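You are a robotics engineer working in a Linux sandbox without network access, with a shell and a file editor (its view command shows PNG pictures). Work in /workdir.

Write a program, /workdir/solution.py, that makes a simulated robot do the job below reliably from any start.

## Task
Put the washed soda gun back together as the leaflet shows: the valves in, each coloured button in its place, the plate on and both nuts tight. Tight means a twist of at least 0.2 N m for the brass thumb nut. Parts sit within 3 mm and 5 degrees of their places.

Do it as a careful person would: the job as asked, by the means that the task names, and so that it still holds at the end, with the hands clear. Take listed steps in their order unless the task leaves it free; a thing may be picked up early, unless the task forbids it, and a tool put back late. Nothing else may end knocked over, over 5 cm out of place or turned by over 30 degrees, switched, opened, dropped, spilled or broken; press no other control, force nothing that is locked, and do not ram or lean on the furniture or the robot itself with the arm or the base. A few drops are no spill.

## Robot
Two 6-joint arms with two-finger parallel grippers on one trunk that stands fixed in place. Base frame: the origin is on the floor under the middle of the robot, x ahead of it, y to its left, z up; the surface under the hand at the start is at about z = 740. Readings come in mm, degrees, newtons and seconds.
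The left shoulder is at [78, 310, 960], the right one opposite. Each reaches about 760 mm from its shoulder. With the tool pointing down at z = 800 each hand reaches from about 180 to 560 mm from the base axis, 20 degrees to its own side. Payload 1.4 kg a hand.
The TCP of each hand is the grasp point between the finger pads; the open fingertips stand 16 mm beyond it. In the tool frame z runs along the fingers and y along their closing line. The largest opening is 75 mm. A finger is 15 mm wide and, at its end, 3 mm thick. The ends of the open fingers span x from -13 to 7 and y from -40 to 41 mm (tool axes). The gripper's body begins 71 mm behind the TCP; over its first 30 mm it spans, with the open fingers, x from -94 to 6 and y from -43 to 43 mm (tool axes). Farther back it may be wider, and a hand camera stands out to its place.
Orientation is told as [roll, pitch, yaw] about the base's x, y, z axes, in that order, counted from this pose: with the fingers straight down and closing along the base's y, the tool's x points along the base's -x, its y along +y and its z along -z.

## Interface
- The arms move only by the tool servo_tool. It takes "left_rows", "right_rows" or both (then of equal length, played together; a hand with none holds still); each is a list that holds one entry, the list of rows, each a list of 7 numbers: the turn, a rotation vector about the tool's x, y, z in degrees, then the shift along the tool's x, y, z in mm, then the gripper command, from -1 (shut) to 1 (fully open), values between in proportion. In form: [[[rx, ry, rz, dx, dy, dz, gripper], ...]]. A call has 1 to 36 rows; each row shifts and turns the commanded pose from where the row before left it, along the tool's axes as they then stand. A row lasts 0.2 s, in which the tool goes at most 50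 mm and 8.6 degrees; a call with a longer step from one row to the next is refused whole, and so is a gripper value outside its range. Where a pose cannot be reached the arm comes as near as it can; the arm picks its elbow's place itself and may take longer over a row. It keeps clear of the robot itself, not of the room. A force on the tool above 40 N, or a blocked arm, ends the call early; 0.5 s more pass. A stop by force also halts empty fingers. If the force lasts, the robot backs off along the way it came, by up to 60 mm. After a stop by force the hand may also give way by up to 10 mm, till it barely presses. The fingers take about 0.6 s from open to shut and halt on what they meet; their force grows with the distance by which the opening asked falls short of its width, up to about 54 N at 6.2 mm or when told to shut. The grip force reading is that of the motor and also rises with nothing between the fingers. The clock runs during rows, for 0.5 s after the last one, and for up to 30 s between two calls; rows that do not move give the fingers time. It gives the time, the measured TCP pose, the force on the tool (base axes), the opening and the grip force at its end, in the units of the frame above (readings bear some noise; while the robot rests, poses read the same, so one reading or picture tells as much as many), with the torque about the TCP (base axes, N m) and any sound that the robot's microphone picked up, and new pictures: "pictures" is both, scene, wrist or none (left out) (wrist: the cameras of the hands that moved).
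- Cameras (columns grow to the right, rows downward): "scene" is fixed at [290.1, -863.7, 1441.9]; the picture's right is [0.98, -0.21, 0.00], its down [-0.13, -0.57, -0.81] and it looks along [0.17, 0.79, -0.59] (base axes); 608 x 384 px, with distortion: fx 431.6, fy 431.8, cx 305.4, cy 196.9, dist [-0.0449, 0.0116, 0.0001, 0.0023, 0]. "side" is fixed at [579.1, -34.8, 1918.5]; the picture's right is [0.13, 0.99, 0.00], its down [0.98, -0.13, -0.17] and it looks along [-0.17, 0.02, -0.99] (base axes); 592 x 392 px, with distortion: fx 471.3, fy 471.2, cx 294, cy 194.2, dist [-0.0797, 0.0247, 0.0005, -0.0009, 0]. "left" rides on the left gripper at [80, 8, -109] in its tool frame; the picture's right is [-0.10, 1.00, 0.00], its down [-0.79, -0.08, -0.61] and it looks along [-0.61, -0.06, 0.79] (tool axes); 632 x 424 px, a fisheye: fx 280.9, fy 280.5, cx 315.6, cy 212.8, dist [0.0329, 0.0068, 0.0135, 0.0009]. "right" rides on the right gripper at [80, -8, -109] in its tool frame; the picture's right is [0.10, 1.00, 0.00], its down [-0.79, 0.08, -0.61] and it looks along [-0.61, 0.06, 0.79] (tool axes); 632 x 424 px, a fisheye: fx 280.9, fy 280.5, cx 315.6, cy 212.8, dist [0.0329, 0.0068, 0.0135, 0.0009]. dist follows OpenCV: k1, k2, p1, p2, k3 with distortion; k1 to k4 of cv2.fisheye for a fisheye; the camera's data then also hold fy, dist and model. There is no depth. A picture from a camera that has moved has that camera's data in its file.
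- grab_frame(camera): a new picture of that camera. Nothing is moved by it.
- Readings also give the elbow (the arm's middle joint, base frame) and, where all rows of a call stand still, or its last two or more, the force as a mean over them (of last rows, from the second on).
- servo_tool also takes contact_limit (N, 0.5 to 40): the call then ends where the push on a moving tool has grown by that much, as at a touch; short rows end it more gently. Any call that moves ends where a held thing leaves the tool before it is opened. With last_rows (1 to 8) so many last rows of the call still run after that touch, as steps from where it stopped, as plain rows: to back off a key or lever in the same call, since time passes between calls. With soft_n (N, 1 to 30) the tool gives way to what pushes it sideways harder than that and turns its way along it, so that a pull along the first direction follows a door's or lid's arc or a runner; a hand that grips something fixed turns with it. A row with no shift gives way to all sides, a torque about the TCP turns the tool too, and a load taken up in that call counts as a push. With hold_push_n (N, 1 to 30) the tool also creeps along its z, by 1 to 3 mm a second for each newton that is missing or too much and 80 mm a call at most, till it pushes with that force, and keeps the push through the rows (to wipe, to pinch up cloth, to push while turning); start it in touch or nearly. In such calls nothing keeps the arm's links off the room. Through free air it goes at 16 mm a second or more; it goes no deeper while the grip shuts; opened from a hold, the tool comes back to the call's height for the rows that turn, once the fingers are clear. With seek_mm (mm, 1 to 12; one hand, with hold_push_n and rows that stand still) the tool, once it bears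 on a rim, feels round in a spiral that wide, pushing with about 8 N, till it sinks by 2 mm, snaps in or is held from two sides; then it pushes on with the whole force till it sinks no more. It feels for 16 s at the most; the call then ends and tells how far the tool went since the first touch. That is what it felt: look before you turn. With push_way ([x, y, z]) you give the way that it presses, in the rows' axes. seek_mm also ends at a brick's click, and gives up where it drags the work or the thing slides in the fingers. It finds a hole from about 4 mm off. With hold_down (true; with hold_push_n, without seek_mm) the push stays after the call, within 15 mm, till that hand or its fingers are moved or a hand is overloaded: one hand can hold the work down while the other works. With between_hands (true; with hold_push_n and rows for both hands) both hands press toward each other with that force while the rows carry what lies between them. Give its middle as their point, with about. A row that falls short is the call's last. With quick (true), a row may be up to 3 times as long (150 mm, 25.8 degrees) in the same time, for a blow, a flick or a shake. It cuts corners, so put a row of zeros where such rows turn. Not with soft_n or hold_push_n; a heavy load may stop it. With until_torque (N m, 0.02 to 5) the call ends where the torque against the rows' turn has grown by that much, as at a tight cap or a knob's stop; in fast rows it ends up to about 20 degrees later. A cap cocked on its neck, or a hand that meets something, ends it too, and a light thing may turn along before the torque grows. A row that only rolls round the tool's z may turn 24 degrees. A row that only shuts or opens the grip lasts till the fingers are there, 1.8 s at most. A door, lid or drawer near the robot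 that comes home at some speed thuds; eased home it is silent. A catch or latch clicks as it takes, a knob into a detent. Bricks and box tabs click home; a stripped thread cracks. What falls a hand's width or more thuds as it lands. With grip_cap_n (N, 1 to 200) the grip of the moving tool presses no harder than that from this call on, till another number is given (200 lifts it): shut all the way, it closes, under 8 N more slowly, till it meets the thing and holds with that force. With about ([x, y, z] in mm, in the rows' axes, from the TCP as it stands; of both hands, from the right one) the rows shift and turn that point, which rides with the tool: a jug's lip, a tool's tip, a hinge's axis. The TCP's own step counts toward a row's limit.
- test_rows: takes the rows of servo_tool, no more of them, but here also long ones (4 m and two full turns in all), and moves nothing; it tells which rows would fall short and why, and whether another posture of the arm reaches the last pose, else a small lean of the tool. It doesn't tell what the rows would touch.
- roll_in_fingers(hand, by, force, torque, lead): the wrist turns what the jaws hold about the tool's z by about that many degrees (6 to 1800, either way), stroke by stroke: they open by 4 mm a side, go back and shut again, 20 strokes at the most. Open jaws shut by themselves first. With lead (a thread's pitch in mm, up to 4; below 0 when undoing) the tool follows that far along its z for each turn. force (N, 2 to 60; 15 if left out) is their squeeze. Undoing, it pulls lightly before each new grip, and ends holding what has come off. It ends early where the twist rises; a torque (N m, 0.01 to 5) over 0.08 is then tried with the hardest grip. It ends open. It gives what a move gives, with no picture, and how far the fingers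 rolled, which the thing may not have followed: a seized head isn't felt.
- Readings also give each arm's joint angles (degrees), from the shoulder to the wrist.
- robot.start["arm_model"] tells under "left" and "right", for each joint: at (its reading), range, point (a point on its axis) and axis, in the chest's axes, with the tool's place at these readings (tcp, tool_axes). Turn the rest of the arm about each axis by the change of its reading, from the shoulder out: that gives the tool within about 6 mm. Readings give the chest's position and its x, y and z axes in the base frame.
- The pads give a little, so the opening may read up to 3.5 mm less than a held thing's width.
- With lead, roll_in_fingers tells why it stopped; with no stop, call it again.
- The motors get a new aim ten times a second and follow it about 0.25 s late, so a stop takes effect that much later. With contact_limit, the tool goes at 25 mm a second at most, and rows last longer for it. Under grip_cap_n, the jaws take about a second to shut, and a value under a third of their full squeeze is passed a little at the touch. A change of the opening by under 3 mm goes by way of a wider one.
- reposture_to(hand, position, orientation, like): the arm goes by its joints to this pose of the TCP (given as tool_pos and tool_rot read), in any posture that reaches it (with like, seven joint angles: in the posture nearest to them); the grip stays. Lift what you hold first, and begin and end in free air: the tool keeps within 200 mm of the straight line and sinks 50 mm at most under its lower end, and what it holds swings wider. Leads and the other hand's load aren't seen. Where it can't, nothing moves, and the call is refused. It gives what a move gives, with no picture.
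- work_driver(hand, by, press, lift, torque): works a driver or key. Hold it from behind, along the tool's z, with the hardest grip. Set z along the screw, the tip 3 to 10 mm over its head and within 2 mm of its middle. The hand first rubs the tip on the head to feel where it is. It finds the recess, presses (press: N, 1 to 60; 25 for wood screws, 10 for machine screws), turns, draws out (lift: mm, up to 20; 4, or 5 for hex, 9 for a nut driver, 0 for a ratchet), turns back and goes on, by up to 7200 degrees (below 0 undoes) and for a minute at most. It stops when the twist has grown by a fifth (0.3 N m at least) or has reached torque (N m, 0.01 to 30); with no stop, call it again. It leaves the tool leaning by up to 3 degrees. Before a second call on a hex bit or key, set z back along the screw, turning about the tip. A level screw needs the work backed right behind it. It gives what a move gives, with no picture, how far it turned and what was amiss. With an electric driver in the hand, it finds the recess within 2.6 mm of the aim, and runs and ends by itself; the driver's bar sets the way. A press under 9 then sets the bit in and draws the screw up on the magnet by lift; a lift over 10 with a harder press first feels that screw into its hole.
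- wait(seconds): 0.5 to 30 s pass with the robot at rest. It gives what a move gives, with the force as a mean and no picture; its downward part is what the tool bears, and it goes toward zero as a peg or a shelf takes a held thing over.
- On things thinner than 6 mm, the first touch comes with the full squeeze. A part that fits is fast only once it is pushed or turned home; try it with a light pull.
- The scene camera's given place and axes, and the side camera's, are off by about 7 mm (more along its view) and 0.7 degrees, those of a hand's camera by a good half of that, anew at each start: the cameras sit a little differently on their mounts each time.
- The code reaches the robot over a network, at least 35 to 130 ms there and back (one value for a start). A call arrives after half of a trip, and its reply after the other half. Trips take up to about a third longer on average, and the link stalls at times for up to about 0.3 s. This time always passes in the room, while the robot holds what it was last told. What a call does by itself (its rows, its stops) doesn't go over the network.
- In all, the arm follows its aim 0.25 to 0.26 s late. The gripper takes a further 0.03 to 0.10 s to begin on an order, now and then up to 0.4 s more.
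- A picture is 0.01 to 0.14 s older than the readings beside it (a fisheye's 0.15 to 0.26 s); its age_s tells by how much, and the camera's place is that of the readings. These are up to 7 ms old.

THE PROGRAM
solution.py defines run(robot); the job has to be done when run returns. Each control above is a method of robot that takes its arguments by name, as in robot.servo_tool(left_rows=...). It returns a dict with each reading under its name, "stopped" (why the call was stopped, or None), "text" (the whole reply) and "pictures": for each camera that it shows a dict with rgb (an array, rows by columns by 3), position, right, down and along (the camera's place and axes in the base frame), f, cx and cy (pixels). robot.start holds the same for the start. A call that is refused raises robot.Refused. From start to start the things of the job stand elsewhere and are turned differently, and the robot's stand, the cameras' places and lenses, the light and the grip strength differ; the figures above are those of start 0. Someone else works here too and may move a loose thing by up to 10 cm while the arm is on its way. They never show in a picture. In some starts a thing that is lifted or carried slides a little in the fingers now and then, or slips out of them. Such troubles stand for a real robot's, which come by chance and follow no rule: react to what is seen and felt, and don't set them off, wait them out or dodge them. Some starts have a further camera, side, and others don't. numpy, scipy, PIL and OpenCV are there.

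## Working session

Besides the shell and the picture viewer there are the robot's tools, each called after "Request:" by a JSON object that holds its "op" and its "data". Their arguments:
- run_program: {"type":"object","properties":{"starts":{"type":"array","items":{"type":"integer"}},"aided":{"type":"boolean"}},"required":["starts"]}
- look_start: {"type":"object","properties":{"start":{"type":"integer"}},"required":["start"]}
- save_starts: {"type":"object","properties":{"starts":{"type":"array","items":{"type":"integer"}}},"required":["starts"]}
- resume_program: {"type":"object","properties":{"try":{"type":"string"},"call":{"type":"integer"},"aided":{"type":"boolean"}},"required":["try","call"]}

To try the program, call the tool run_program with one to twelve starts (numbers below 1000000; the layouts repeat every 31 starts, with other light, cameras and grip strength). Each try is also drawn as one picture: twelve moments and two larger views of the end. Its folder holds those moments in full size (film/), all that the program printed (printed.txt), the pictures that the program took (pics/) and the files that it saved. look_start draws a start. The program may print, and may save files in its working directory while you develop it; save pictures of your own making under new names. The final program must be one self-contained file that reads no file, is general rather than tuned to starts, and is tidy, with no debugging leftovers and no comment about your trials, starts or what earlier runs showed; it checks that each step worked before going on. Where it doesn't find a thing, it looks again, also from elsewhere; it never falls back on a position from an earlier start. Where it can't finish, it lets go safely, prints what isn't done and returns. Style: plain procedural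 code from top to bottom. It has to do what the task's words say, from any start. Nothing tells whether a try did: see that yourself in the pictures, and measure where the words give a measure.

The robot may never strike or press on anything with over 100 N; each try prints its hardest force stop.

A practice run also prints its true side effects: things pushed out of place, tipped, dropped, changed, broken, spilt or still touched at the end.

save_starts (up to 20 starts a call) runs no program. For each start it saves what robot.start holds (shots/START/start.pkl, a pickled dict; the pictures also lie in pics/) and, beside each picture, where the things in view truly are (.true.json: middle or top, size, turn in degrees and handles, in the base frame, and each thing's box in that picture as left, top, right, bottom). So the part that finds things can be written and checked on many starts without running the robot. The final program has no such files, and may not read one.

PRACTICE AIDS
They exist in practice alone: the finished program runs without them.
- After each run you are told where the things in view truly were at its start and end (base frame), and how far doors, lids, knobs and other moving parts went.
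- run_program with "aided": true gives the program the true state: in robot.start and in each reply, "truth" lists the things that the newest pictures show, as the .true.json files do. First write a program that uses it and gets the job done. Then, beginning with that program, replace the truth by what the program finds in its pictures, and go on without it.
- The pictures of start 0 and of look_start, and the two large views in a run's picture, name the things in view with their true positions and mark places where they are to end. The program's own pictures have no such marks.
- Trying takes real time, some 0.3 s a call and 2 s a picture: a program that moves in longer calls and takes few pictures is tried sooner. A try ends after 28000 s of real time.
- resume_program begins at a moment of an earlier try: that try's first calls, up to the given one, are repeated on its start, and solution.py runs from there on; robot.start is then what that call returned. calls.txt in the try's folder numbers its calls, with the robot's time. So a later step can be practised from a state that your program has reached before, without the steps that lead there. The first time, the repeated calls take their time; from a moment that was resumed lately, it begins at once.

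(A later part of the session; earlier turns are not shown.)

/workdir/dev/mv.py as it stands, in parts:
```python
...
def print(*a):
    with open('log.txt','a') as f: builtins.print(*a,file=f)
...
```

```bash
cd /workdir; ./lg 022_start0 260 430 ' \. \|spot\|look round\|lower\|gun share'; ./lg 022_start0 700 715 xxx
```

```text
v47 262/57 gun [448.86 68.68 840.94] moved [0.71 -2.32 0.04] tilt 0.47 0.85
v47 271/57 dragged [-17.24 -20.67 0.] of [-28.28 -28.28 0.]
v48 277/57 gun guess [437.86 48.93 840.94] -109.53 ('soda g', [425.0, 20.0, 805.0], 'tilt', 0, 'yaw', -110.0)
v50 289/59 fit gun [0.63 0.45 0.62 0.45] [437.99 50.5 842.52] -109.78 ('soda g', [425.0, 20.0, 805.0], 'tilt', 0, 'yaw', -110.0)
v50 289/61 gun cost 0.62 barred 0 options 0
v50 289/61 FIT valve None [260.36 179.71 753.45] left 308.09 10.0
v51 301/62 sight valve [259.02 177.67 753.43] moved [-1.34 -2.04 -0.02] tilt 0.01 0.91 reverse 0.52 ('gun va', [257.0, 177.0, 753.0], 'tilt', 0, 'yaw', 56.0)
v52 304/62 sight valve [259.57 177.87 753.43] moved [0.55 0.2 0.] tilt 0.02 0.8 reverse 0.35 ('gun va', [257.0, 177.0, 753.0], 'tilt', 0, 'yaw', 56.0)
v52 304/62 take miss [2.71 0.64 1.32]
v53 310/62 held scores 0.62 0.61 0.24 0.0
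v53 310/63 held [1.57 -0.23 21.64] axis [-0.18 -0. -0.98] moved [-0.34 -0.23 -0.22] 0.62 at [257.96 177.09 789.03] ('gun va', [255.0, 176.0, 789.0], 'tilt', 0, 'yaw', 55.0)
v54 313/63 gun [439.95 51.72 840.54] moved [1.96 1.22 -1.98] tilt 0.47 0.74
v54 313/63 held scores 0.66 0.69 0.36 0.0
v54 313/63 held [1.83 -0.16 21.79] axis [-0.18 -0. -0.98] moved [0.25 0.07 0.15] 0.66 at [458.41 69.26 886.93] ('gun va', [453.0, 63.0, 884.0], 'tilt', 1, 'yaw', 79.0)
v55 319/63 gun [438.63 48.97 840.73] moved [-1.32 -2.75 0.19] tilt 0.68 0.71
v55 319/63 held scores 0.57 0.6 0.7 0.0
v55 319/63 held [2.04 -0.04 21.99] axis [-0.16 -0. -0.99] moved [0.21 0.13 0.2] 0.57 at [459.26 74.99 856.77] ('gun va', [456.0, 71.0, 854.0], 'tilt', 1, 'yaw', 80.0)
v55 319/63 put start [-3.27 -3.2 19.43] over entry 2.89
v56 323/64 gun [438.49 49.17 840.88] moved [-0.13 0.2 0.15] tilt 0.81 0.75
v56 323/64 held scores 0.51 0.5 0.6 0.0
v56 323/64 held [1.84 -0.17 21.92] axis [-0.14 -0. -0.99] moved [-0.2 -0.13 -0.07] 0.51 at [464.42 70.14 854.34] ('gun va', [461.0, 66.0, 851.0], 'tilt', 1, 'yaw', 80.0)
v56 323/64 put 0 off [-0.4 3.72 16.92] over entry 0.4 tilt 2.28
v58 328/64 gun [438.7 49.24 840.84] moved [0.21 0.07 -0.04] tilt 0.81 0.74
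v58 328/64 held scores 0.61 0.61 0.06 0.0
v58 328/64 held [2.05 -0.08 22.06] axis [-0.14 -0. -0.99] moved [0.21 0.09 0.15] 0.61 at [459.34 72.06 853.99] ('gun va', [456.0, 68.0, 851.0], 'tilt', 0, 'yaw', 79.0)
v58 328/64 put 0 off [-0.37 -2.01 16.6] over entry 0.1 tilt 1.82
v60 333/64 gun [438.63 49.2 840.78] moved [-0.07 -0.04 -0.06] tilt 0.86 0.74
v60 333/64 held scores 0.51 0.51 0.65 0.0
v60 333/64 held [1.78 -0.28 21.94] axis [-0.13 -0. -0.99] moved [-0.27 -0.2 -0.12] 0.51 at [462.68 69.26 854.11] ('gun va', [459.0, 65.0, 851.0], 'tilt', 1, 'yaw', 79.0)
v60 333/64 put 0 off [1.16 2.48 16.81] over entry 0.31 tilt 3.2
v62 338/64 gun [438.44 49.37 840.84] moved [-0.19 0.17 0.06] tilt 0.88 0.75
v62 338/65 held scores 0.49 0.53 0.61 0.0
v62 338/65 held [1.55 -0.39 21.85] axis [-0.11 -0. -0.99] moved [-0.23 -0.11 -0.09] 0.49 at [462.23 67.92 854.38] ('gun va', [458.0, 64.0, 852.0], 'tilt', 2, 'yaw', 79.0)
v62 338/65 put 0.8 off [2.72 2.27 16.99] over entry 0.52 tilt 1.21
v64 343/65 gun [438.32 49.34 840.55] moved [-0.12 -0.02 -0.29] tilt 1.0 0.69
v64 343/65 held scores 0.6 0.61 0.36 0.0
v64 343/65 held [1.53 -0.24 21.92] axis [-0.1 -0. -1.] moved [-0.01 0.15 0.07] 0.6 at [457.47 73.56 854.05] ('gun va', [454.0, 70.0, 851.0], 'tilt', 3, 'yaw', 79.0)
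v64 343/65 put -0.8 off [-1.03 -3.98 17.04] over entry 0.54 tilt 1.52
v66 348/65 gun [438.59 49.15 840.76] moved [0.27 -0.19 0.21] tilt 0.96 0.75
v66 348/65 held scores 0.3 0.42 3.04 35.0
v66 348/65 held [1.65 -0.37 22.01] axis [-0.1 -0. -1.] moved [0.11 -0.13 0.09] 0.3 at [461.37 71.04 845.38] ('gun va', [458.0, 67.0, 843.0], 'tilt', 3, 'yaw', 79.0)
v66 348/65 put 0 off [-0.25 0.25 8.15] over entry -8.35 tilt 1.51
v67 350/65 gun [438.67 49.34 840.66] moved [0.09 0.18 -0.1] tilt 0.85 0.75
v67 350/65 held scores 0.07 0.18 4.24 20.0
v67 350/65 held [1.37 -0.44 21.84] axis [-0.1 -0. -1.] moved [-0.28 -0.07 -0.17] 0.07 at [461.77 70.79 837.39] ('gun va', [458.0, 67.0, 835.0], 'tilt', 3, 'yaw', 79.0)
v67 350/65 PRINT valve 1: the valve is not seen well in the fingers
v68 352/65 set down 3.14 [400. 320. 763.44] 0.48
v70 363/66 sight valve [397.15 320.4 763.39] moved [-1.21 0.48 -0.01] tilt 0.01 0.83 reverse 0.37 ('gun va', [396.0, 316.0, 763.0], 'tilt', 0, 'yaw', 108.0)
v72 374/67 fit gun [0.93 0.72 0.93 0.71] [437.91 50.24 841.94] -109.59 ('soda g', [425.0, 20.0, 805.0], 'tilt', 0, 'yaw', -110.0)
v76 390/70 FOUND valve [559.64 94.3 763.49] tilt 0.0 -118.83 0.86 [-0.05 -0.03 -0.39]
v76 390/71 gun cost 0.61 barred 0 options 0
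v76 390/72 FIT valve None [397.15 320.4 763.39] left 2.93 10.0
v77 397/72 sight valve [396.66 322.4 763.38] moved [-0.49 2. -0.02] tilt 0.02 0.86 reverse 0.28 ('gun va', [396.0, 316.0, 763.0], 'tilt', 0, 'yaw', 108.0)
v78 402/72 sight valve [397.1 320.75 763.27] moved [0.45 -1.65 -0.1] tilt 0.02 0.9 reverse 0.26 ('gun va', [396.0, 316.0, 763.0], 'tilt', 0, 'yaw', 108.0)
v78 402/72 take miss [1.08 -2.02 0.72]
v79 406/72 held scores 0.67 0.66 0.65 0.0
v79 406/72 held [2.46 0.14 22.44] axis [-0.16 -0. -0.99] moved [-0.09 0.14 -0.03] 0.67 at [395.45 319.91 796.87] ('gun va', [394.0, 315.0, 797.0], 'tilt', 1, 'yaw', 108.0)
v80 411/73 gun [438.4 49.58 840.73] moved [0.49 -0.67 -1.21] tilt 0.63 0.76
v80 411/73 held scores 0.77 0.8 0.62 0.0
v80 411/73 held [2.7 0.16 22.58] axis [-0.16 -0. -0.99] moved [0.25 0.01 0.14] 0.77 at [459.21 72. 886.18] ('gun va', [456.0, 67.0, 884.0], 'tilt', 1, 'yaw', 73.0)
v81 414/73 gun [438.23 49.67 840.78] moved [-0.17 0.09 0.05] tilt 0.7 0.71
v81 414/73 held scores 0.57 0.56 1.2 0.0
v81 414/73 held [2.48 -0.01 22.49] axis [-0.15 -0. -0.99] moved [-0.22 -0.17 -0.09] 0.57 at [460.27 70.66 859.41] ('gun va', [457.0, 66.0, 857.0], 'tilt', 1, 'yaw', 73.0)
v81 414/73 put start [0.98 -0.35 22.] over entry 5.52
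v82 418/73 gun [438.66 49.25 840.99] moved [0.44 -0.42 0.21] tilt 0.71 0.76
v82 418/73 held scores 0.72 0.73 0.64 0.0
v82 418/73 held [2.32 0.09 22.43] axis [-0.14 -0. -0.99] moved [-0.15 0.1 -0.06] 0.72 at [461.59 70.78 849.9] ('gun va', [457.0, 67.0, 847.0], 'tilt', 1, 'yaw', 73.0)
v82 418/73 put 0 off [0.13 0.52 12.31] over entry -4.2 tilt 1.36
v83 421/73 gun [438.95 49.31 840.39] moved [0.29 0.07 -0.59] tilt 0.64 0.75
v83 421/74 held scores 0.05 0.18 5.47 35.0
v83 421/74 held [1.52 0.89 17.13] axis [0.46 -0. -0.89] moved [-0.81 0.8 -5.3] 0.18 at [461.93 71.84 841.96] ('gun va', [457.0, 67.0, 835.0], 'tilt', 1, 'yaw', 73.0)
v83 421/74 PRINT valve 1: the valve is not seen well in the fingers
v84 423/74 set down 4.83 [400. 320. 763.55] 2.23
v 700/122 . 245 l 2 [445.7 81.3 873.3] off [0.2 -0.2 0.6] F [0.8, -0.1, 2.0] Mz -0.01 w 10.4 
v135 700/122 gun [427.09 55.45 840.07] moved [0.01 -0.42 -0.32] tilt 0.65 0.73
v135 700/123 held scores 0.71 0.71 0.12 0.0
v135 700/123 held [4.09 -0.43 21.91] axis [-0.23 0. -0.97] moved [0.08 -0.11 0.05] 0.71 at [446.43 80.19 851.09] ('gun va', [441.0, 78.0, 851.0], 'tilt', 1, 'yaw', -21.0)
v135 700/123 put 0 off [-0.66 -1.27 14.38] over entry -2.12 tilt 0.97
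v135 702/123 . 246 l 3 [443.4 81.8 879.2] off [-3.2 1. -10.5] F [-0.2, 1.1, -0.1] Mz -0.07 w 10.4 
v136 704/123 . 247 l 10 [448.4 80.3 868.9] off [2.9 -1. 6.9] F [2.3, -1.0, 0.6] Mz 0.03 w 10.4 
v136 705/123 . 248 l 2 [448.4 79.3 867.9] off [0. -1. -1.] F [-1.7, 0.7, -0.5] Mz 0.0 w 10.4 
v137 705/123 gun [427.08 55.88 840.07] moved [-0.02 0.43 -0.] tilt 0.59 0.76
v137 705/123 held scores 0.64 0.65 0.61 0.0
v137 705/123 held [3.84 -0.33 21.84] axis [-0.22 0. -0.98] moved [-0.24 0.09 -0.07] 0.64 at [449.62 78.09 845.76] ('gun va', [444.0, 76.0, 846.0], 'tilt', 1, 'yaw', -20.0)
v137 705/123 put 0 off [1. 2.71 9.03] over entry -7.48 tilt 1.91
v137 707/123 . 249 l 6 [448.1 79.9 858.5] off [5.9 -3.9 8.6] F [1.2, -0.1, 3.4] Mz -0.03 w 10.4 
v137 708/123 . 250 l 2 [448.1 79.4 858.9] off [0. -0.5 0.4] F [0.2, 0.6, 1.2] Mz 0.0 w 10.4 
v138 708/123 gun [427.19 55.59 840.27] moved [0.12 -0.29 0.21] tilt 0.63 0.77
v138 708/123 held scores 0.07 0.3 0.61 35.0
v138 708/123 held [3.6 -0.14 21.23] axis [0.38 0. -0.93] moved [-0.24 0.19 -0.61] 0.3 at [449.47 78.25 837.42] ('gun va', [443.0, 76.0, 837.0], 'tilt', 1, 'yaw', -20.0)
v138 708/123 home 3 [3.13 9.57 3.18]
v138 710/123 . 251 l 4 [447.7 79.7 857.8] off [12.4 -8. 19.8] F [1.7, -0.6, 7.1] Mz -0.02 w 10.3 
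v138 711/123 . 252 l 2 [447.9 79.1 858.9] off [0.2 -0.6 1.1] F [0.5, 0.4, 2.7] Mz -0.02 w 10.3 
v139 711/123 gun [427.12 55.3 840.18] moved [-0.08 -0.29 -0.09] tilt 0.7 0.77
v139 711/123 held scores 0.29 0.29 0.63 0.0
v139 711/123 held [3.34 -0. 21.08] axis [0.38 0.01 -0.92] moved [-0.26 0.14 -0.15] 0.29 at [449.57 78. 837.63] ('gun va', [443.0, 76.0, 837.0], 'tilt', 1, 'yaw', -20.0)
v139 711/123 home 7 [3.02 9.8 3.58]
v139 712/123 . 253 l 3 [447.8 78.4 867.5] off [-1.3 0. -8.3] F [0.5, 0.5, -1.2] Mz -0.02 w 10.3 
v140 714/123 . 254 l 14 [428.4 95.4 876.8] off [28.5 -11.1 26.9] F [-5.4, 2.9, -1.2] Mz -0.01 w 10.3 left hand out of reach, approached as far as the arm can ('left hand out of reach, approa
v140 714/123 PRINT valve 1: left hand out of reach, approached as far as the arm can
v140 714/123 PRINT gave up at: valve 1
v140 715/123 . 255 l 5 [425.6 96.2 874.7] off [-2.3 0.6 -29.7] F [2.3, -0.8, -0.3] Mz 0.02 w 10.3 left hand out of reach, approached as far as the arm can ('left hand out of reach, approache
v140 715/123 PRINT while clearing the hands: left hand out of reach, approached as far as the arm can
```

```bash
cd /workdir; ./lg 022_start1 225 307 'spot\|look round\|lower\|gun share' | tail -42; ./lg 022_start6 105 124 'spot\|look round\|gun share'
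```

```text
v51 277/54 sight valve [415.38 299.33 763.22] moved [0.23 -0.07 -0.13] tilt 0.02 0.83 reverse 0.26 ('gun va', [424.0, 297.0, 763.0], 'tilt', 0, 'yaw', 68.0)
v51 277/54 take miss [0.93 0.48 0.68]
v51 278/54 . 95 l 1 [414. 299.2 785.8] off [0.1 -0.2 0.1] F [0.0, 0.2, 0.3] Mz 0.05 w 23.4 
v51 279/54 . 96 l 2 [414. 299.1 785.9] off [0.1 -0.3 0.2] F [-0.9, -0.2, 1.1] Mz 0.05 w 10.5 
v51 281/54 . 97 l 6 [414.3 298.5 819.1] off [-2.6 -0.6 -7.] F [-0.2, 0.0, -1.2] Mz -0.02 w 10.5 
v52 281/54 held scores 0.66 0.66 0.0 0.0
v52 281/54 held [2.84 -0.06 22.7] axis [-0.17 0. -0.99] moved [0.23 -0.06 0.16] 0.66 at [415.41 298.61 796.22] ('gun va', [424.0, 297.0, 796.0], 'tilt', 0, 'yaw', 68.0)
v52 286/54 . 98 l 19 [423.1 -6.4 906.1] off [0.6 -1.2 1.7] F [-2.3, 1.0, -0.1] Mz 0.05 w 10.5 
v53 286/54 gun [434.46 -15.07 840.73] moved [-0.75 -1.82 0.7] tilt 0.53 0.63
v53 286/54 held scores 0.63 0.63 0.64 0.0
v53 286/54 held [2.67 -0.25 22.64] axis [-0.15 0. -0.99] moved [-0.17 -0.19 -0.05] 0.63 at [424.11 -7.4 883.37] ('gun va', [434.0, -8.0, 881.0], 'tilt', 1, 'yaw', 24.0)
v53 288/54 . 99 l 8 [423.6 -7.1 881.5] off [2. 1.6 -5.8] F [5.3, -4.1, 0.8] Mz 0.02 w 10.5 
v53 291/54 . 100 l 8 [422.5 -6.2 881.4] off [1.5 2.4 -6.9] F [5.5, -3.8, 1.1] Mz -0.04 w 10.5 
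v53 293/54 . 101 l 8 [421.7 -6.9 883.7] off [0.7 2.1 -5.7] F [4.2, -3.6, 0.8] Mz 0.04 w 10.5 
v53 294/54 . 102 l 2 [421.7 -5.7 883.8] off [-0. 1.2 0.1] F [-1.0, 2.1, -1.1] Mz 0.04 w 10.5 
v54 294/55 gun [434.58 -14.94 841.08] moved [0.12 0.13 0.35] tilt 0.69 0.59
v54 294/55 held scores 0.63 0.65 0.63 0.0
v54 294/55 held [2.47 -0.16 22.56] axis [-0.14 0. -0.99] moved [-0.21 0.09 -0.09] 0.63 at [422.17 -6.16 861.16] ('gun va', [431.0, -7.0, 859.0], 'tilt', 3, 'yaw', 24.0)
v54 294/55 put start [0.9 1.22 22.92] over entry 6.44
v54 297/55 . 103 l 10 [422.3 -8.4 869.3] off [0.7 1.9 -5.8] F [-0.6, -0.4, -0.5] Mz -0.01 w 10.5 
v54 298/55 . 104 l 2 [422.7 -8.1 870.4] off [0.4 0.3 1.1] F [-3.0, 1.7, -0.2] Mz -0.01 w 10.5 
v55 298/55 gun [434.25 -15.43 841.01] moved [-0.32 -0.49 -0.07] tilt 0.66 0.58
v55 298/55 held scores 0.32 0.38 6.62 35.0
v55 298/55 held [2.3 -0.15 22.48] axis [-0.13 0. -0.99] moved [-0.17 0. -0.07] 0.32 at [423.43 -8.71 847.8] ('gun va', [433.0, -9.0, 845.0], 'tilt', 2, 'yaw', 24.0)
v55 298/55 put 0 off [-0.15 -1.55 9.66] over entry -6.85 tilt 1.54
v55 300/55 . 105 l 6 [422.5 -7.9 859.4] off [2.6 -1.8 8.1] F [-2.8, 1.3, 1.2] Mz -0.03 w 10.5 
v55 301/55 . 106 l 2 [422.7 -7.8 859.8] off [0.2 0.1 0.5] F [-2.4, 1.7, -1.2] Mz 0.01 w 10.5 
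v56 301/55 gun [434.58 -15.27 840.56] moved [0.33 0.16 -0.45] tilt 0.6 0.5
v56 301/55 held scores 0.06 0.21 4.23 20.0
v56 301/55 held [1.95 -0.65 18.49] axis [0.22 0. -0.98] moved [-0.35 -0.5 -3.99] 0.21 at [422.86 -8.61 841.24] ('gun va', [433.0, -8.0, 835.0], 'tilt', 3, 'yaw', 24.0)
v56 301/55 home 3 [-1.48 -5.39 4.5]
v56 302/55 . 107 l 4 [423.1 -7.4 858.7] off [7. -4.4 20.7] F [3.0, -1.8, 8.1] Mz -0.03 w 10.5 
v56 303/55 . 108 l 2 [423.4 -7. 860.] off [0.3 0.4 1.3] F [-1.4, 0.2, 0.5] Mz -0.04 w 10.5 
v57 303/55 gun [435.31 -14.54 840.82] moved [0.72 0.72 0.26] tilt 0.5 0.52
v57 303/55 held scores 0.21 0.21 0.06 0.0
v57 303/55 held [2.15 -0.56 18.63] axis [0.22 0. -0.97] moved [0.2 0.09 0.14] 0.21 at [423.48 -7.63 841.28] ('gun va', [433.0, -8.0, 835.0], 'tilt', 3, 'yaw', 24.0)
v57 303/55 home 7 [-1.31 -5.16 4.3]
v57 305/55 . 109 l 3 [424. -7.6 875.5] off [0.3 -0.3 1.1] F [-3.7, 3.2, -0.6] Mz 0.02 w 10.5 
v58 306/56 . 110 l 12 [408.9 9.4 874.2] off [25.7 -13.6 21.4] F [-4.3, 4.2, -2.6] Mz 0.04 w 10.2 left hand out of reach, approached as far as the arm can ('left hand out of reach, approached
v58 306/56 PRINT valve 2: left hand out of reach, approached as far as the arm can
v58 307/56 . 111 l 5 [409. 9.8 875.7] off [3.2 -2.2 -24.6] F [-2.7, 1.9, -2.2] Mz 0.02 w 10.2 left hand out of reach, approached as far as the arm can ('left hand out of reach, approached as
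v58 307/56 PRINT valve 2: left hand out of reach, approached as far as the arm can
v 106/20 . 31 r 13 [287. -431.9 1020.6] off [1.4 -1.6 1.2] F [1.3, -1.2, 0.5] Mz 0.01 w 8.2 
v 111/20 . 32 l 22 [380.9 -60.7 820.6] off [1. 4.9 2.8] F [0.2, 0.7, 1.2] Mz 0.07 w 36.8 
v22 111/21 sight nut [383.13 -76.77 761.23] moved [1.86 -9.29 0.28] tilt 0.01 0.73 reverse 0.38 ('brass ', [387.0, -72.0, 761.0], 'tilt', 0, 'yaw', -98.0)
v22 113/21 . 33 l 8 [382.4 -75.3 777.1] off [5.2 -0.8 5.9] F [0.6, -0.6, 0.3] Mz 0.0 w 36.8 
v22 113/21 lower miss [-0.7 0.37 0.86] lag [-0.07 -0.23 0.21 0.05 0.1 0.06] had [0. 0. 0. 0. 0. 0.] dir [2.81 2.14 -4.95]
v22 114/21 . 34 l 2 [383.1 -74.2 776.5] off [0.7 1.1 -0.6] F [0.2, 0.9, 0.5] Mz -0.01 w 36.8 
v23 114/21 sight nut [384.12 -77.97 761.75] moved [1. -1.19 0.53] tilt 0.02 0.51 reverse 0.18 ('brass ', [387.0, -72.0, 761.0], 'tilt', 0, 'yaw', -98.0)
v23 114/21 take miss [-0.36 -1.92 1.99]
v23 115/21 . 35 l 1 [382.3 -75. 776.8] off [1.1 1.3 -0.3] F [-0.5, 0.9, 0.5] Mz -0.02 w 36.8 
v23 116/21 . 36 l 1 [382.2 -75. 776.7] off [1. 1.3 -0.4] F [-0.8, 0.9, -0.9] Mz -0.01 w 36.8 
v23 117/21 . 37 l 1 [382.3 -75. 776.8] off [1.1 1.3 -0.3] F [-0.4, 1.5, 0.1] Mz -0.02 w 36.8 
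v23 118/21 . 38 l 2 [382. -75.3 776.8] off [0.8 1. -0.3] F [-0.7, 0.3, 1.5] Mz -0.04 w 24.3 
v23 120/21 . 39 l 6 [380.2 -72.3 805.2] off [-3.5 4.9 -13.6] F [0.2, 0.4, -1.6] Mz 0.0 w 24.3 
v24 120/21 held scores 0.45 0.47 0.42 0.0
v24 120/21 held [1.85 -0.3 14.94] axis [-0.33 -0.01 -0.94] moved [-0.06 -0.3 -0.41] 0.45 at [381.8 -75.1 790.47] ('brass ', [384.0, -69.0, 788.0], 'tilt', 1, 'yaw', -97.0)
v24 120/21 set down 1.37 [460. 300. 761.05] 0.74
v24 122/21 . 40 l 20 [413.7 -64.4 960.5] off [-42.9 -364.7 139.8] F [-4.0, 2.3, -1.3] Mz 0.0 w 0.2 stopped in row 8 (left hand): the held thing left the tool; the commanded pose is now the m
v24 122/21 PRINT making room: stopped in row 8 (left hand): the held thing left the tool; the commanded pose is now the measured one
v24 124/21 . 41 l 2 [412.5 -65.9 961.4] off [-1.2 -1.5 0.9] F [-2.4, 1.2, 0.1] Mz -0.03 w 11.9 
v24 124/21 PRINT making room: there is no good place to look from
v24 124/21 PRINT making room: there is no good place to look from
v24 124/21 PRINT making room: there is no good place to look from
v24 124/21 PRINT making room: there is no good place to look from
v24 124/21 PRINT making room: there is no good place to look from
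v24 124/21 PRINT gave up at: making room
```

```bash
cd /workdir; grep -h 'PRINT' runs/022_start9/log.txt | head -1| cut -c1-100;  W=170 ./lg 022_start7 80 330 '\. [0-9]\|spot\|look round\|lower\|gun share\|FOUND\|held\|sight\|take' | head -30; grep -B12 -A6 'dragged' runs/022_start7/log.txt | grep '  \. ' | cut -c1-150 | head -14; grep -B6 -m1 PRINT runs/022_start9/log.txt | cut -c1-200
```

```text
241/55 PRINT making room: stopped in row 25 (right hand): the held thing left the tool; the commande
v21 80/11 calibrate [0.69 0.74 0.43] gun [589.03 43.41 837.3] 5.44 {'left': array([1.78, 0.26, -1.56, -0.02, -0.91, 1.03]), 'right': array([0.36, -0.39, -0.54, -3.26, 0.4
v21 80/13 fit gun [0.62 0.47] [589. 43.37 837.34] 5.42 ('soda g', [602.0, 35.0, 803.0], 'tilt', 1, 'yaw', 5.0)
v21 80/14 calibrate [0.69 0.75 0.44] gun [589.1 43.76 837.12] 5.42 {'left': array([1.82, 0.28, -1.59, 0.02, -0.92, 1.06]), 'right': array([0.38, -0.38, -0.52, -3.31, 0.43
v28 166/140 gun cost 52.95 barred 0 options 167
v28 166/140 drag 3.42 0 [-154.55 -41.41 0.] to [433.83 7.58 838.] 10.64 blockers 1
v28 166/142 RELAY valve [382.99 57.8 763.47] 0.0 right 49.43 20.0
v31 212/144 set down 2.0 [420. -160. 763.47] 0.63
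v34 230/145 gun [592.42 42.23 839.23] moved [3.31 -1.53 2.11] tilt 0.98 0.56
v34 240/145 dragged [-120.06 -38.58 0.] of [-154.55 -41.41 0.]
v35 246/145 gun guess [474.08 7.61 839.23] 11.81 ('soda g', [483.0, 15.0, 805.0], 'tilt', 0, 'yaw', 14.0)
v37 257/146 fit gun [0.31 0.24 0.38 0.56] [470.46 17.3 840.97] 14.81 ('soda g', [483.0, 15.0, 805.0], 'tilt', 0, 'yaw', 14.0)
v37 257/148 gun cost 5.29 barred 0 options 37
v37 257/148 drag 1.66 0 [-38.64 10.35 0.] to [432.93 22.54 838.] 9.64 blockers 0
v38 268/149 gun [470.97 15.16 841.69] moved [0.51 -2.14 0.73] tilt 0.52 0.6
v38 275/149 dragged [-23.01 7.78 0.] of [-38.64 10.35 0.]
v39 282/149 gun guess [451.05 20.39 841.69] 12.3 ('soda g', [464.0, 20.0, 805.0], 'tilt', 0, 'yaw', 11.0)
v41 292/151 fit gun [0.57 0.39 0.38 0.54] [451.94 22.28 842.93] 12.18 ('soda g', [464.0, 20.0, 805.0], 'tilt', 0, 'yaw', 11.0)
v41 292/153 gun cost 1.59 barred 0 options 4
v41 292/153 drag 1.58 0 [-17.32 10. 0.] to [435.29 28.62 838.] 8.51 blockers 0
v42 304/153 gun [452.65 20.36 842.98] moved [0.71 -1.92 0.05] tilt 0.19 0.59
v42 310/153 dragged [-6.09 4.63 0.] of [-17.32 10. 0.]
v43 317/153 gun guess [447.67 21.54 842.98] 10.62 ('soda g', [460.0, 21.0, 805.0], 'tilt', 0, 'yaw', 11.0)
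v45 327/155 fit gun [0.68 0.48 0.45 0.66] [448.46 24.27 842.32] 11.43 ('soda g', [460.0, 21.0, 805.0], 'tilt', 0, 'yaw', 11.0)
v45 327/157 gun cost 1.04 barred 0 options 0
v45 327/157 FIT valve None [378.72 277.85 763.48] left -6.14 10.0
220/144   . 45 r 2 [ 413.8 -161.2  783.3] off [-0.4  0.4 -0.7] F [1.5, -0.3, -0.3] Mz 0.02 w 26.3 
222/144   . 46 r 6 [ 412.7 -160.9  817.5] off [-3.9 -0.7 -6.3] F [-1.0, -1.4, -0.7] Mz -0.02 w 26.3 
226/144   . 47 r 12 [ 287.6 -427.9 1014.3] off [ 1.9  2.3 -5. ] F [-1.0, 1.1, -1.9] Mz -0.02 w 26.3 
230/145   . 48 l 19 [526.1  44.9 902.3] off [-1.8  4.2  3.4] F [-1.8, 1.5, -0.6] Mz 0.01 w 22.5 
233/145   . 49 l 8 [530.8  39.6 866.7] off [2.8 3.1 8.5] F [0.0, -0.5, 1.8] Mz -0.03 w 22.5 
234/145   . 50 l 2 [530.2  37.7 865.6] off [2.2 1.3 7.3] F [0.2, 0.0, 2.7] Mz -0.07 w 4.8 
240/145   . 51 l 28 [411.2  -0.2 869.6] off [ 24.2  37.2 -44.4] F [13.3, 1.7, -15.5] Mz 0.0 w 5.3 
242/145   . 52 l 9 [413.5  -2.1 868.3] off [ 2.4 -1.9  2.6] F [-2.6, 1.8, -1.6] Mz -0.01 w 5.2 
243/145   . 53 l 2 [413.8  -2.1 868.5] off [ 0.3 -0.1  0.2] F [-1.4, 1.7, -1.8] Mz -0.01 w 5.2 
244/145   . 54 l 2 [413.8  -1.6 868.5] off [0.3 0.4 0.1] F [-1.3, 0.2, -0.2] Mz 0.01 w 26.4 
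246/145   . 55 l 7 [413.3  -0.8 905.3] off [ -1.5   1.8 -10. ] F [-0.8, 0.1, -1.3] Mz 0.01 w 26.4 
264/148   . 59 r 17 [ 290.5 -429.5 1018.1] off [ 4.9  0.8 -1.3] F [1.9, -0.1, 1.1] Mz 0.0 w 8.6 
268/149   . 60 l 18 [410.9   4.6 902.1] off [-3.1  1.7  1. ] F [-1.2, 2.3, 0.0] Mz -0.01 w 22.2 
271/149   . 61 l 8 [414.4  -0.7 868.5] off [2.4 1.4 6. ] F [0.1, -0.8, -0.1] Mz 0.04 w 22.2 
234/54   . 86 r 6 [351.3 120.1 819.3] off [ -3.4  -4.1 -10.5] F [0.4, -0.3, -0.9] Mz 0.01 w 10.4 
234/54   view 47
234/54 held scores 0.67 0.7 0.6 0.0
234/54 held [ 6.94  0.22 22.94] axis [-0.42  0.   -0.91] moved [-0.01  0.22 -0.13] 0.67 at [353.4  122.46 795.51] ('gun va', [348.0, 111.0, 794.0], 'tilt', 2, 'yaw', 100.0)
234/55 set down 2.41 [ 500.   -320.    753.51] 0.15
241/55   . 87 r 25 [ 498.3 -319.1  829.5] off [1.7 1.2 7.3] F [0.2, 0.4, 0.9] Mz -0.01 w 0.0 stopped in row 25 (right hand): the held thing left the tool; the commanded pose is now the measured one ('
241/55 PRINT making room: stopped in row 25 (right hand): the held thing left the tool; the commanded pose is now the measured one
```

```bash
cd /workdir; python - <<'E'
import re,glob,numpy as np
np.set_printoptions(precision=2,suppress=True,linewidth=170)
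for f in sorted(glob.glob('runs/022_*/log.txt')):
    L=[[np.array(x.split(),float) for x in re.findall(r'\[([^\]]*)\]',l)] for l in open(f) if 'lower miss' in l]
    tot=np.array([l[1]+l[2] for l in L]); m=np.array([l[0] for l in L]); d=np.array([l[3] for l in L])
    print(f[5:15],len(L),'mean',tot.mean(0),'sd',tot.std(0),'miss rms',np.sqrt((m**2).mean(0)))
E
```

```text
022_start0 28 mean [ 0.15  0.29 -0.48  0.19  0.12  0.14] sd [0.15 0.37 0.36 0.26 0.13 0.16] miss rms [0.98 0.8  2.16]
022_start1 13 mean [-0.01 -0.09 -0.04  0.05  0.13  0.05] sd [0.14 0.33 0.41 0.26 0.14 0.16] miss rms [0.97 0.98 1.27]
022_start2 27 mean [ 0.16  0.31 -0.46  0.06  0.09  0.21] sd [0.18 0.46 0.58 0.35 0.14 0.21] miss rms [1.48 1.24 1.79]
022_start6 1 mean [-0.07 -0.23  0.21  0.05  0.1   0.06] sd [0. 0. 0. 0. 0. 0.] miss rms [0.7  0.37 0.86]
022_start7 24 mean [-0.03  0.76 -0.45 -0.41 -0.23  0.07] sd [0.13 0.76 0.26 1.28 0.65 0.16] miss rms [2.1  1.74 5.03]
022_start9 49 mean [ 0.13  0.34 -0.97  0.92  0.4  -0.04] sd [0.21 0.75 0.97 1.13 0.42 0.21] miss rms [1.15 1.05 3.19]
```

```bash
cd /workdir; ls; wc -l src/*; cat src/a_geometry.py
```

```text
__pycache__
build.sh
dev
lg
lst.py
mont.py
pics
runs
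shots
solution.py
src
start0
v
  215 src/a_geometry.py
  303 src/b_vision.py
  218 src/c_parts.py
  187 src/d_motion.py
  252 src/e_plan.py
  528 src/f_steps.py
 1703 total
"""Puts the soda gun together: valves, coloured buttons, plate and two thumb nuts.

Lengths are in mm, angles in degrees, forces in N. A thing is a dict with its kind, its
place p and its axes R in the base frame; the z axis of a small part runs from foot to top.
"""
from types import SimpleNamespace

import cv2
import numpy as np
from scipy.fft import fft2, ifft2
from scipy.ndimage import grey_dilation
from scipy.optimize import linear_sum_assignment
from scipy.spatial.transform import Rotation

X, Y, Z = np.eye(3)
TABLE, BOARD, GUN_TOP = 740.0, 750.0, 838.0

# The arms: first joint, link lengths, the TCP as seen from the wrist, stiffness in N m per degree.
SHOULDER = {'left': np.array([60.0, 300.0, 960.0]), 'right': np.array([60.0, -300.0, 960.0])}
HANDS = list(SHOULDER)
UPPER_ARM, FOREARM, WRIST, FOREARM_BEND = 264.0, 252.3, 73.9, 13.77
WRIST_TO_TCP = np.array([44.4, 0.0, 166.2])
FINGERS_DOWN = np.diag([-1.0, 1.0, -1.0])
STIFFNESS = np.array([1.4, 1.4, 1.4, 0.175, 0.175, 0.175])

# A finger, in slices along the tool's z: z, x of its back edge, y of its inner and outer side. Its front is flat.
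FINGER_FRONT = 6.6
FINGER = np.array([(-71, -94, 4, 24), (-50, -72, 3, 24), (-32, -51.5, 2.2, 16.3), (-20, -38.4, 1.6, 11.25),
                   (-12, -31.8, 1.2, 7.9), (-7, -27.7, 0.95, 6.7), (5, -17.2, 0.4, 4.7), (16.5, -3.5, -0.2, 2.7)])

# The gun as the leaflet shows it, x toward the hose. Ports and colours are in the leaflet's order.
PORTS = np.array([(x, y, 0.0) for y in (14, -14) for x in (-28, 0, 28)])
COLOURS = ['blue', 'brown', 'yellow', 'green', 'red', 'orange']
STUDS = np.array([(-58.0, 0, 0), (58.0, 0, 0)])
GUN_SIDE = [(-98, 12), (-95, 17), (-71, 31), (72, 31), (101, 15.5), (127, 15)]
RACK_HOLES = np.array([(x, y, 18.0) for y in (35, 85) for x in (-275, -230, -185)])

# Things as upright prisms with round corners: x, y, bottom, top, half length, half width, corner radius.
SOLIDS = {kind: np.array(rows, float) for kind, rows in {
    'valve': [(0, 0, -13.5, 3.5, 4, 4, 4), (0, 0, 3.5, 13.5, 6, 6, 6)],
    'button': [(0, 0, -8.5, -7, 10.5, 10.5, 10.5), (0, 0, -7, 8, 8.45, 8.45, 8.45)],
    'nut': [(0, 0, -11, -0.7, 6.1, 6.1, 6.1), (0, 0, -0.7, 11, 12.6, 12.6, 12.6)],
    'plate': [(0, 0, -2.5, 2.5, 69, 29, 9)],
    'board': [(0, 0, -10, 0, 330, 150, 14), (-230, 60, 0, 18, 62, 42, 6), (-150, -70, 0, 9, 36, 22, 8)],
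    'gun': [(0, 0, -27, 0, 98, 31, 30), (110, 0, -27, 0, 46, 15, 4), (25, 0, -87, -82, 123, 45, 1),
            (-50, 0, -82, -12, 8, 37, 1), (110, 0, -82, -8, 8, 22, 1), (-80, 0, -65, -27, 14, 14, 14),
            (-58, 0, 0, 23, 3, 3, 3), (58, 0, 0, 23, 3, 3, 3), (-58, 0, 0, 4, 6, 6, 6), (58, 0, 0, 4, 6, 6, 6)],
    'leaflet': [(0, 0, -40, 0, 210, 149, 1)],
    'robot': [(0, 0, -900, -25, 152, 440, 5), (60, 300, -100, 130, 85, 85, 85), (60, -300, -100, 130, 85, 85, 85)],
}.items()}
RADIUS = {'valve': 15, 'button': 14, 'nut': 17, 'plate': 75, 'board': 365, 'gun': 180, 'leaflet': 260, 'robot': 520}

# Rims that show on the small parts: radius, height, weight.
RIMS = {
    'valve': [(3.0, -13.3, .3), (4.25, -9.3, .8), (4.25, -8.1, .5), (4.25, -2.15, .8), (4.25, -1.15, .5),
              (5.9, 3.5, .7), (5.8, 13.3, 1)],
    'button': [(10.5, -8.4, 1), (10.5, -7, .7), (8.35, 7.8, 1), (6.7, -8.5, 1.3)],
    'nut': [(6.2, -11, 1), (12.5, -0.5, .8), (12.4, 10.9, 1), (3.1, 11, 2), (3.1, -11, 2)],
}

job = SimpleNamespace()


class Trouble(Exception):
    """A step did not go as it should."""


# ---------------------------------------------------------------- geometry

def length(v):
    return np.sqrt((np.asarray(v) ** 2).sum(-1))


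def unit(v):
    return v / (length(v)[..., None] + 1e-12)


def turn(v):
    """Rotation matrices of rotation vectors."""
    v = np.array(v, float)
    return Rotation.from_rotvec(v.reshape(-1, 3), degrees=True).as_matrix().reshape(v.shape[:-1] + (3, 3))


def turn_of(R):
    return Rotation.from_matrix(R).as_rotvec(degrees=True)


def about(axis, angle):
    return turn(np.multiply.outer(angle, axis))


def swing(a, b):
    """The shortest rotation that takes direction a to direction b."""
    normal = np.cross(a, b)
    return about(unit(normal + 1e-9 * Y), np.degrees(np.arctan2(length(normal), (a * b).sum(-1))))


def rotated(R, v):
    return (R @ np.asarray(v)[..., None])[..., 0]


def combinations(*ranges):
    return [values.ravel() for values in np.meshgrid(*ranges, indexing='ij')]


def bearing(v):
    return np.degrees(np.arctan2(v[..., 1], v[..., 0]))


def angle_between(a, b):
    return np.degrees(np.arccos(np.clip((unit(a) * unit(b)).sum(-1), -1, 1)))


def attitude(heading, lean, side=0.0):
    """Tool axes with the fingers leaning from straight down toward the heading."""
    return about(Z, heading) @ about(X, side) @ about(Y, -np.asarray(lean)) @ FINGERS_DOWN


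def tool_pose(hand, joints):
    base, shoulder, elbow, flex, side, roll = np.moveaxis(joints, -1, 0)
    R = about(Z, base) @ about(Y, shoulder + elbow + flex - 180) @ about(X, side) @ FINGERS_DOWN @ about(Z, roll)
    slopes = np.radians(np.stack([shoulder, shoulder + elbow - FOREARM_BEND, shoulder + elbow + flex], -1))
    out, up = 20 + np.sin(slopes) @ [UPPER_ARM, FOREARM, WRIST], np.cos(slopes) @ [UPPER_ARM, FOREARM, WRIST]
    wrist = np.stack([out * np.cos(np.radians(base)), out * np.sin(np.radians(base)), up], -1)
    return SHOULDER[hand] + wrist + R @ WRIST_TO_TCP, R


def joints_at(hand, p, R):
    """Joint angles for tool poses, and how far (mm or degrees) they are from the arm's limits."""
    wrist = p - R @ WRIST_TO_TCP - SHOULDER[hand]
    base = bearing(wrist)
    local = about(Z, -base) @ R
    side = np.degrees(np.arcsin(np.clip(local[..., 1, 2], -1, 1)))
    pitch = np.arctan2(local[..., 0, 2], -local[..., 2, 2])
    roll = np.degrees(np.arctan2(local[..., 1, 0], local[..., 1, 1]))
    out = length(wrist[..., :2]) - 20 - WRIST * np.sin(pitch)
    up = wrist[..., 2] + WRIST * np.cos(pitch)
    span = np.hypot(out, up)
    bend = np.arccos(np.clip((span ** 2 - UPPER_ARM ** 2 - FOREARM ** 2) / (2 * UPPER_ARM * FOREARM), -1, 1))
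    shoulder = np.degrees(np.arctan2(out, up) - np.arctan2(FOREARM * np.sin(bend), UPPER_ARM + FOREARM * np.cos(bend)))
    elbow = np.degrees(bend) + FOREARM_BEND
    flex = 180 - np.degrees(pitch) - shoulder - elbow
    room = np.min([UPPER_ARM + FOREARM - span, 118 - shoulder, shoulder + 88, 175 - elbow,
                   88 - abs(flex), 88 - abs(side), 118 - abs(roll)], axis=0)
    return np.stack([base, shoulder, elbow, flex, side, roll], -1), room


def read_joints(reply, hand):
    roll, pitch, yaw = reply[hand + '_tool_rot']
    R = about(Z, yaw) @ about(Y, pitch) @ about(X, roll) @ FINGERS_DOWN
    return joints_at(hand, np.array(reply[hand + '_tool_pos']), R)[0]


def new_thing(kind, p, R):
    return dict(kind=kind, p=np.array(p, float), R=R, riders=[])


def place_on(thing, local):
    return thing['p'] + np.asarray(local) @ thing['R'].T


def shift_thing(thing, shift, rotation):
    """Moves a thing, and all that is seated on it, and turns it about its own place."""
    centre = thing['p']
    for one in [thing] + thing['riders']:
        one['p'], one['R'] = centre + shift + rotation @ (one['p'] - centre), rotation @ one['R']


def outside(solids, local):
    """Signed distances of points, given from the middle of each prism, to these prisms."""
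    flat = np.abs(local[..., :2]) - solids[:, 4:6] + solids[:, 6:]
    across = length(np.maximum(flat, 0)) + np.minimum(flat.max(-1), 0) - solids[:, 6]
    along = np.abs(local[..., 2]) - (solids[:, 3] - solids[:, 2]) / 2
    return np.hypot(np.maximum(across, 0), np.maximum(along, 0)) + np.minimum(np.maximum(across, along), 0)


def from_solids(thing, points):
    solids = SOLIDS[thing['kind']]
    middles = np.c_[solids[:, :2], solids[:, 2:4].mean(1)]
    return solids, ((points - thing['p']) @ thing['R'])[..., None, :] - middles


def distance_to(thing, points):
    return outside(*from_solids(thing, points)).min(-1)


def hidden_by(thing, points, eye):
    """Tells for each point whether the thing stands between it and the eye."""
    solids, start = from_solids(thing, points)
    way = ((eye - points) @ thing['R'])[:, None] + 1e-9
    half = np.c_[solids[:, 4:6], (solids[:, 3] - solids[:, 2]) / 2] - 0.3
    middle, span = -start / way, half / np.abs(way)
    enter, leave = np.maximum((middle - span).max(-1), 0), np.minimum((middle + span).min(-1), 1)
    point, solid = crossed = np.nonzero(enter < leave)
    within = enter[crossed] + (leave - enter)[crossed] * np.array([[0.1], [0.5], [0.9]])
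    hidden = np.zeros(len(points), bool)
    hidden[point[outside(solids[solid], start[crossed] + within[..., None] * way[point, 0]).min(0) < -0.3]] = True
    return hidden


def ground_at(points):
    """Height of the table, or of the highest known face, under these points."""
    ground = np.full(points.shape[:-1], TABLE)
    for thing in (job.board, job.plate, job.gun):
        solids, local = from_solids(thing, points)
        top = points[..., 2:] - local[..., 2] + (solids[:, 3] - solids[:, 2]) / 2
        under = (outside(solids, local * [1, 1, 0]) < 0) & (top < points[..., 2:])
        ground = np.maximum(ground, (top * under).max(-1))
    return ground


def resting_height(kind, axis):
    """How high the middle of a small part with this axis is over its lowest point."""
    solids = SOLIDS[kind]
    return (solids[:, 4:5] * length(axis[:2]) - solids[:, 2:4] * axis[2]).max()
```

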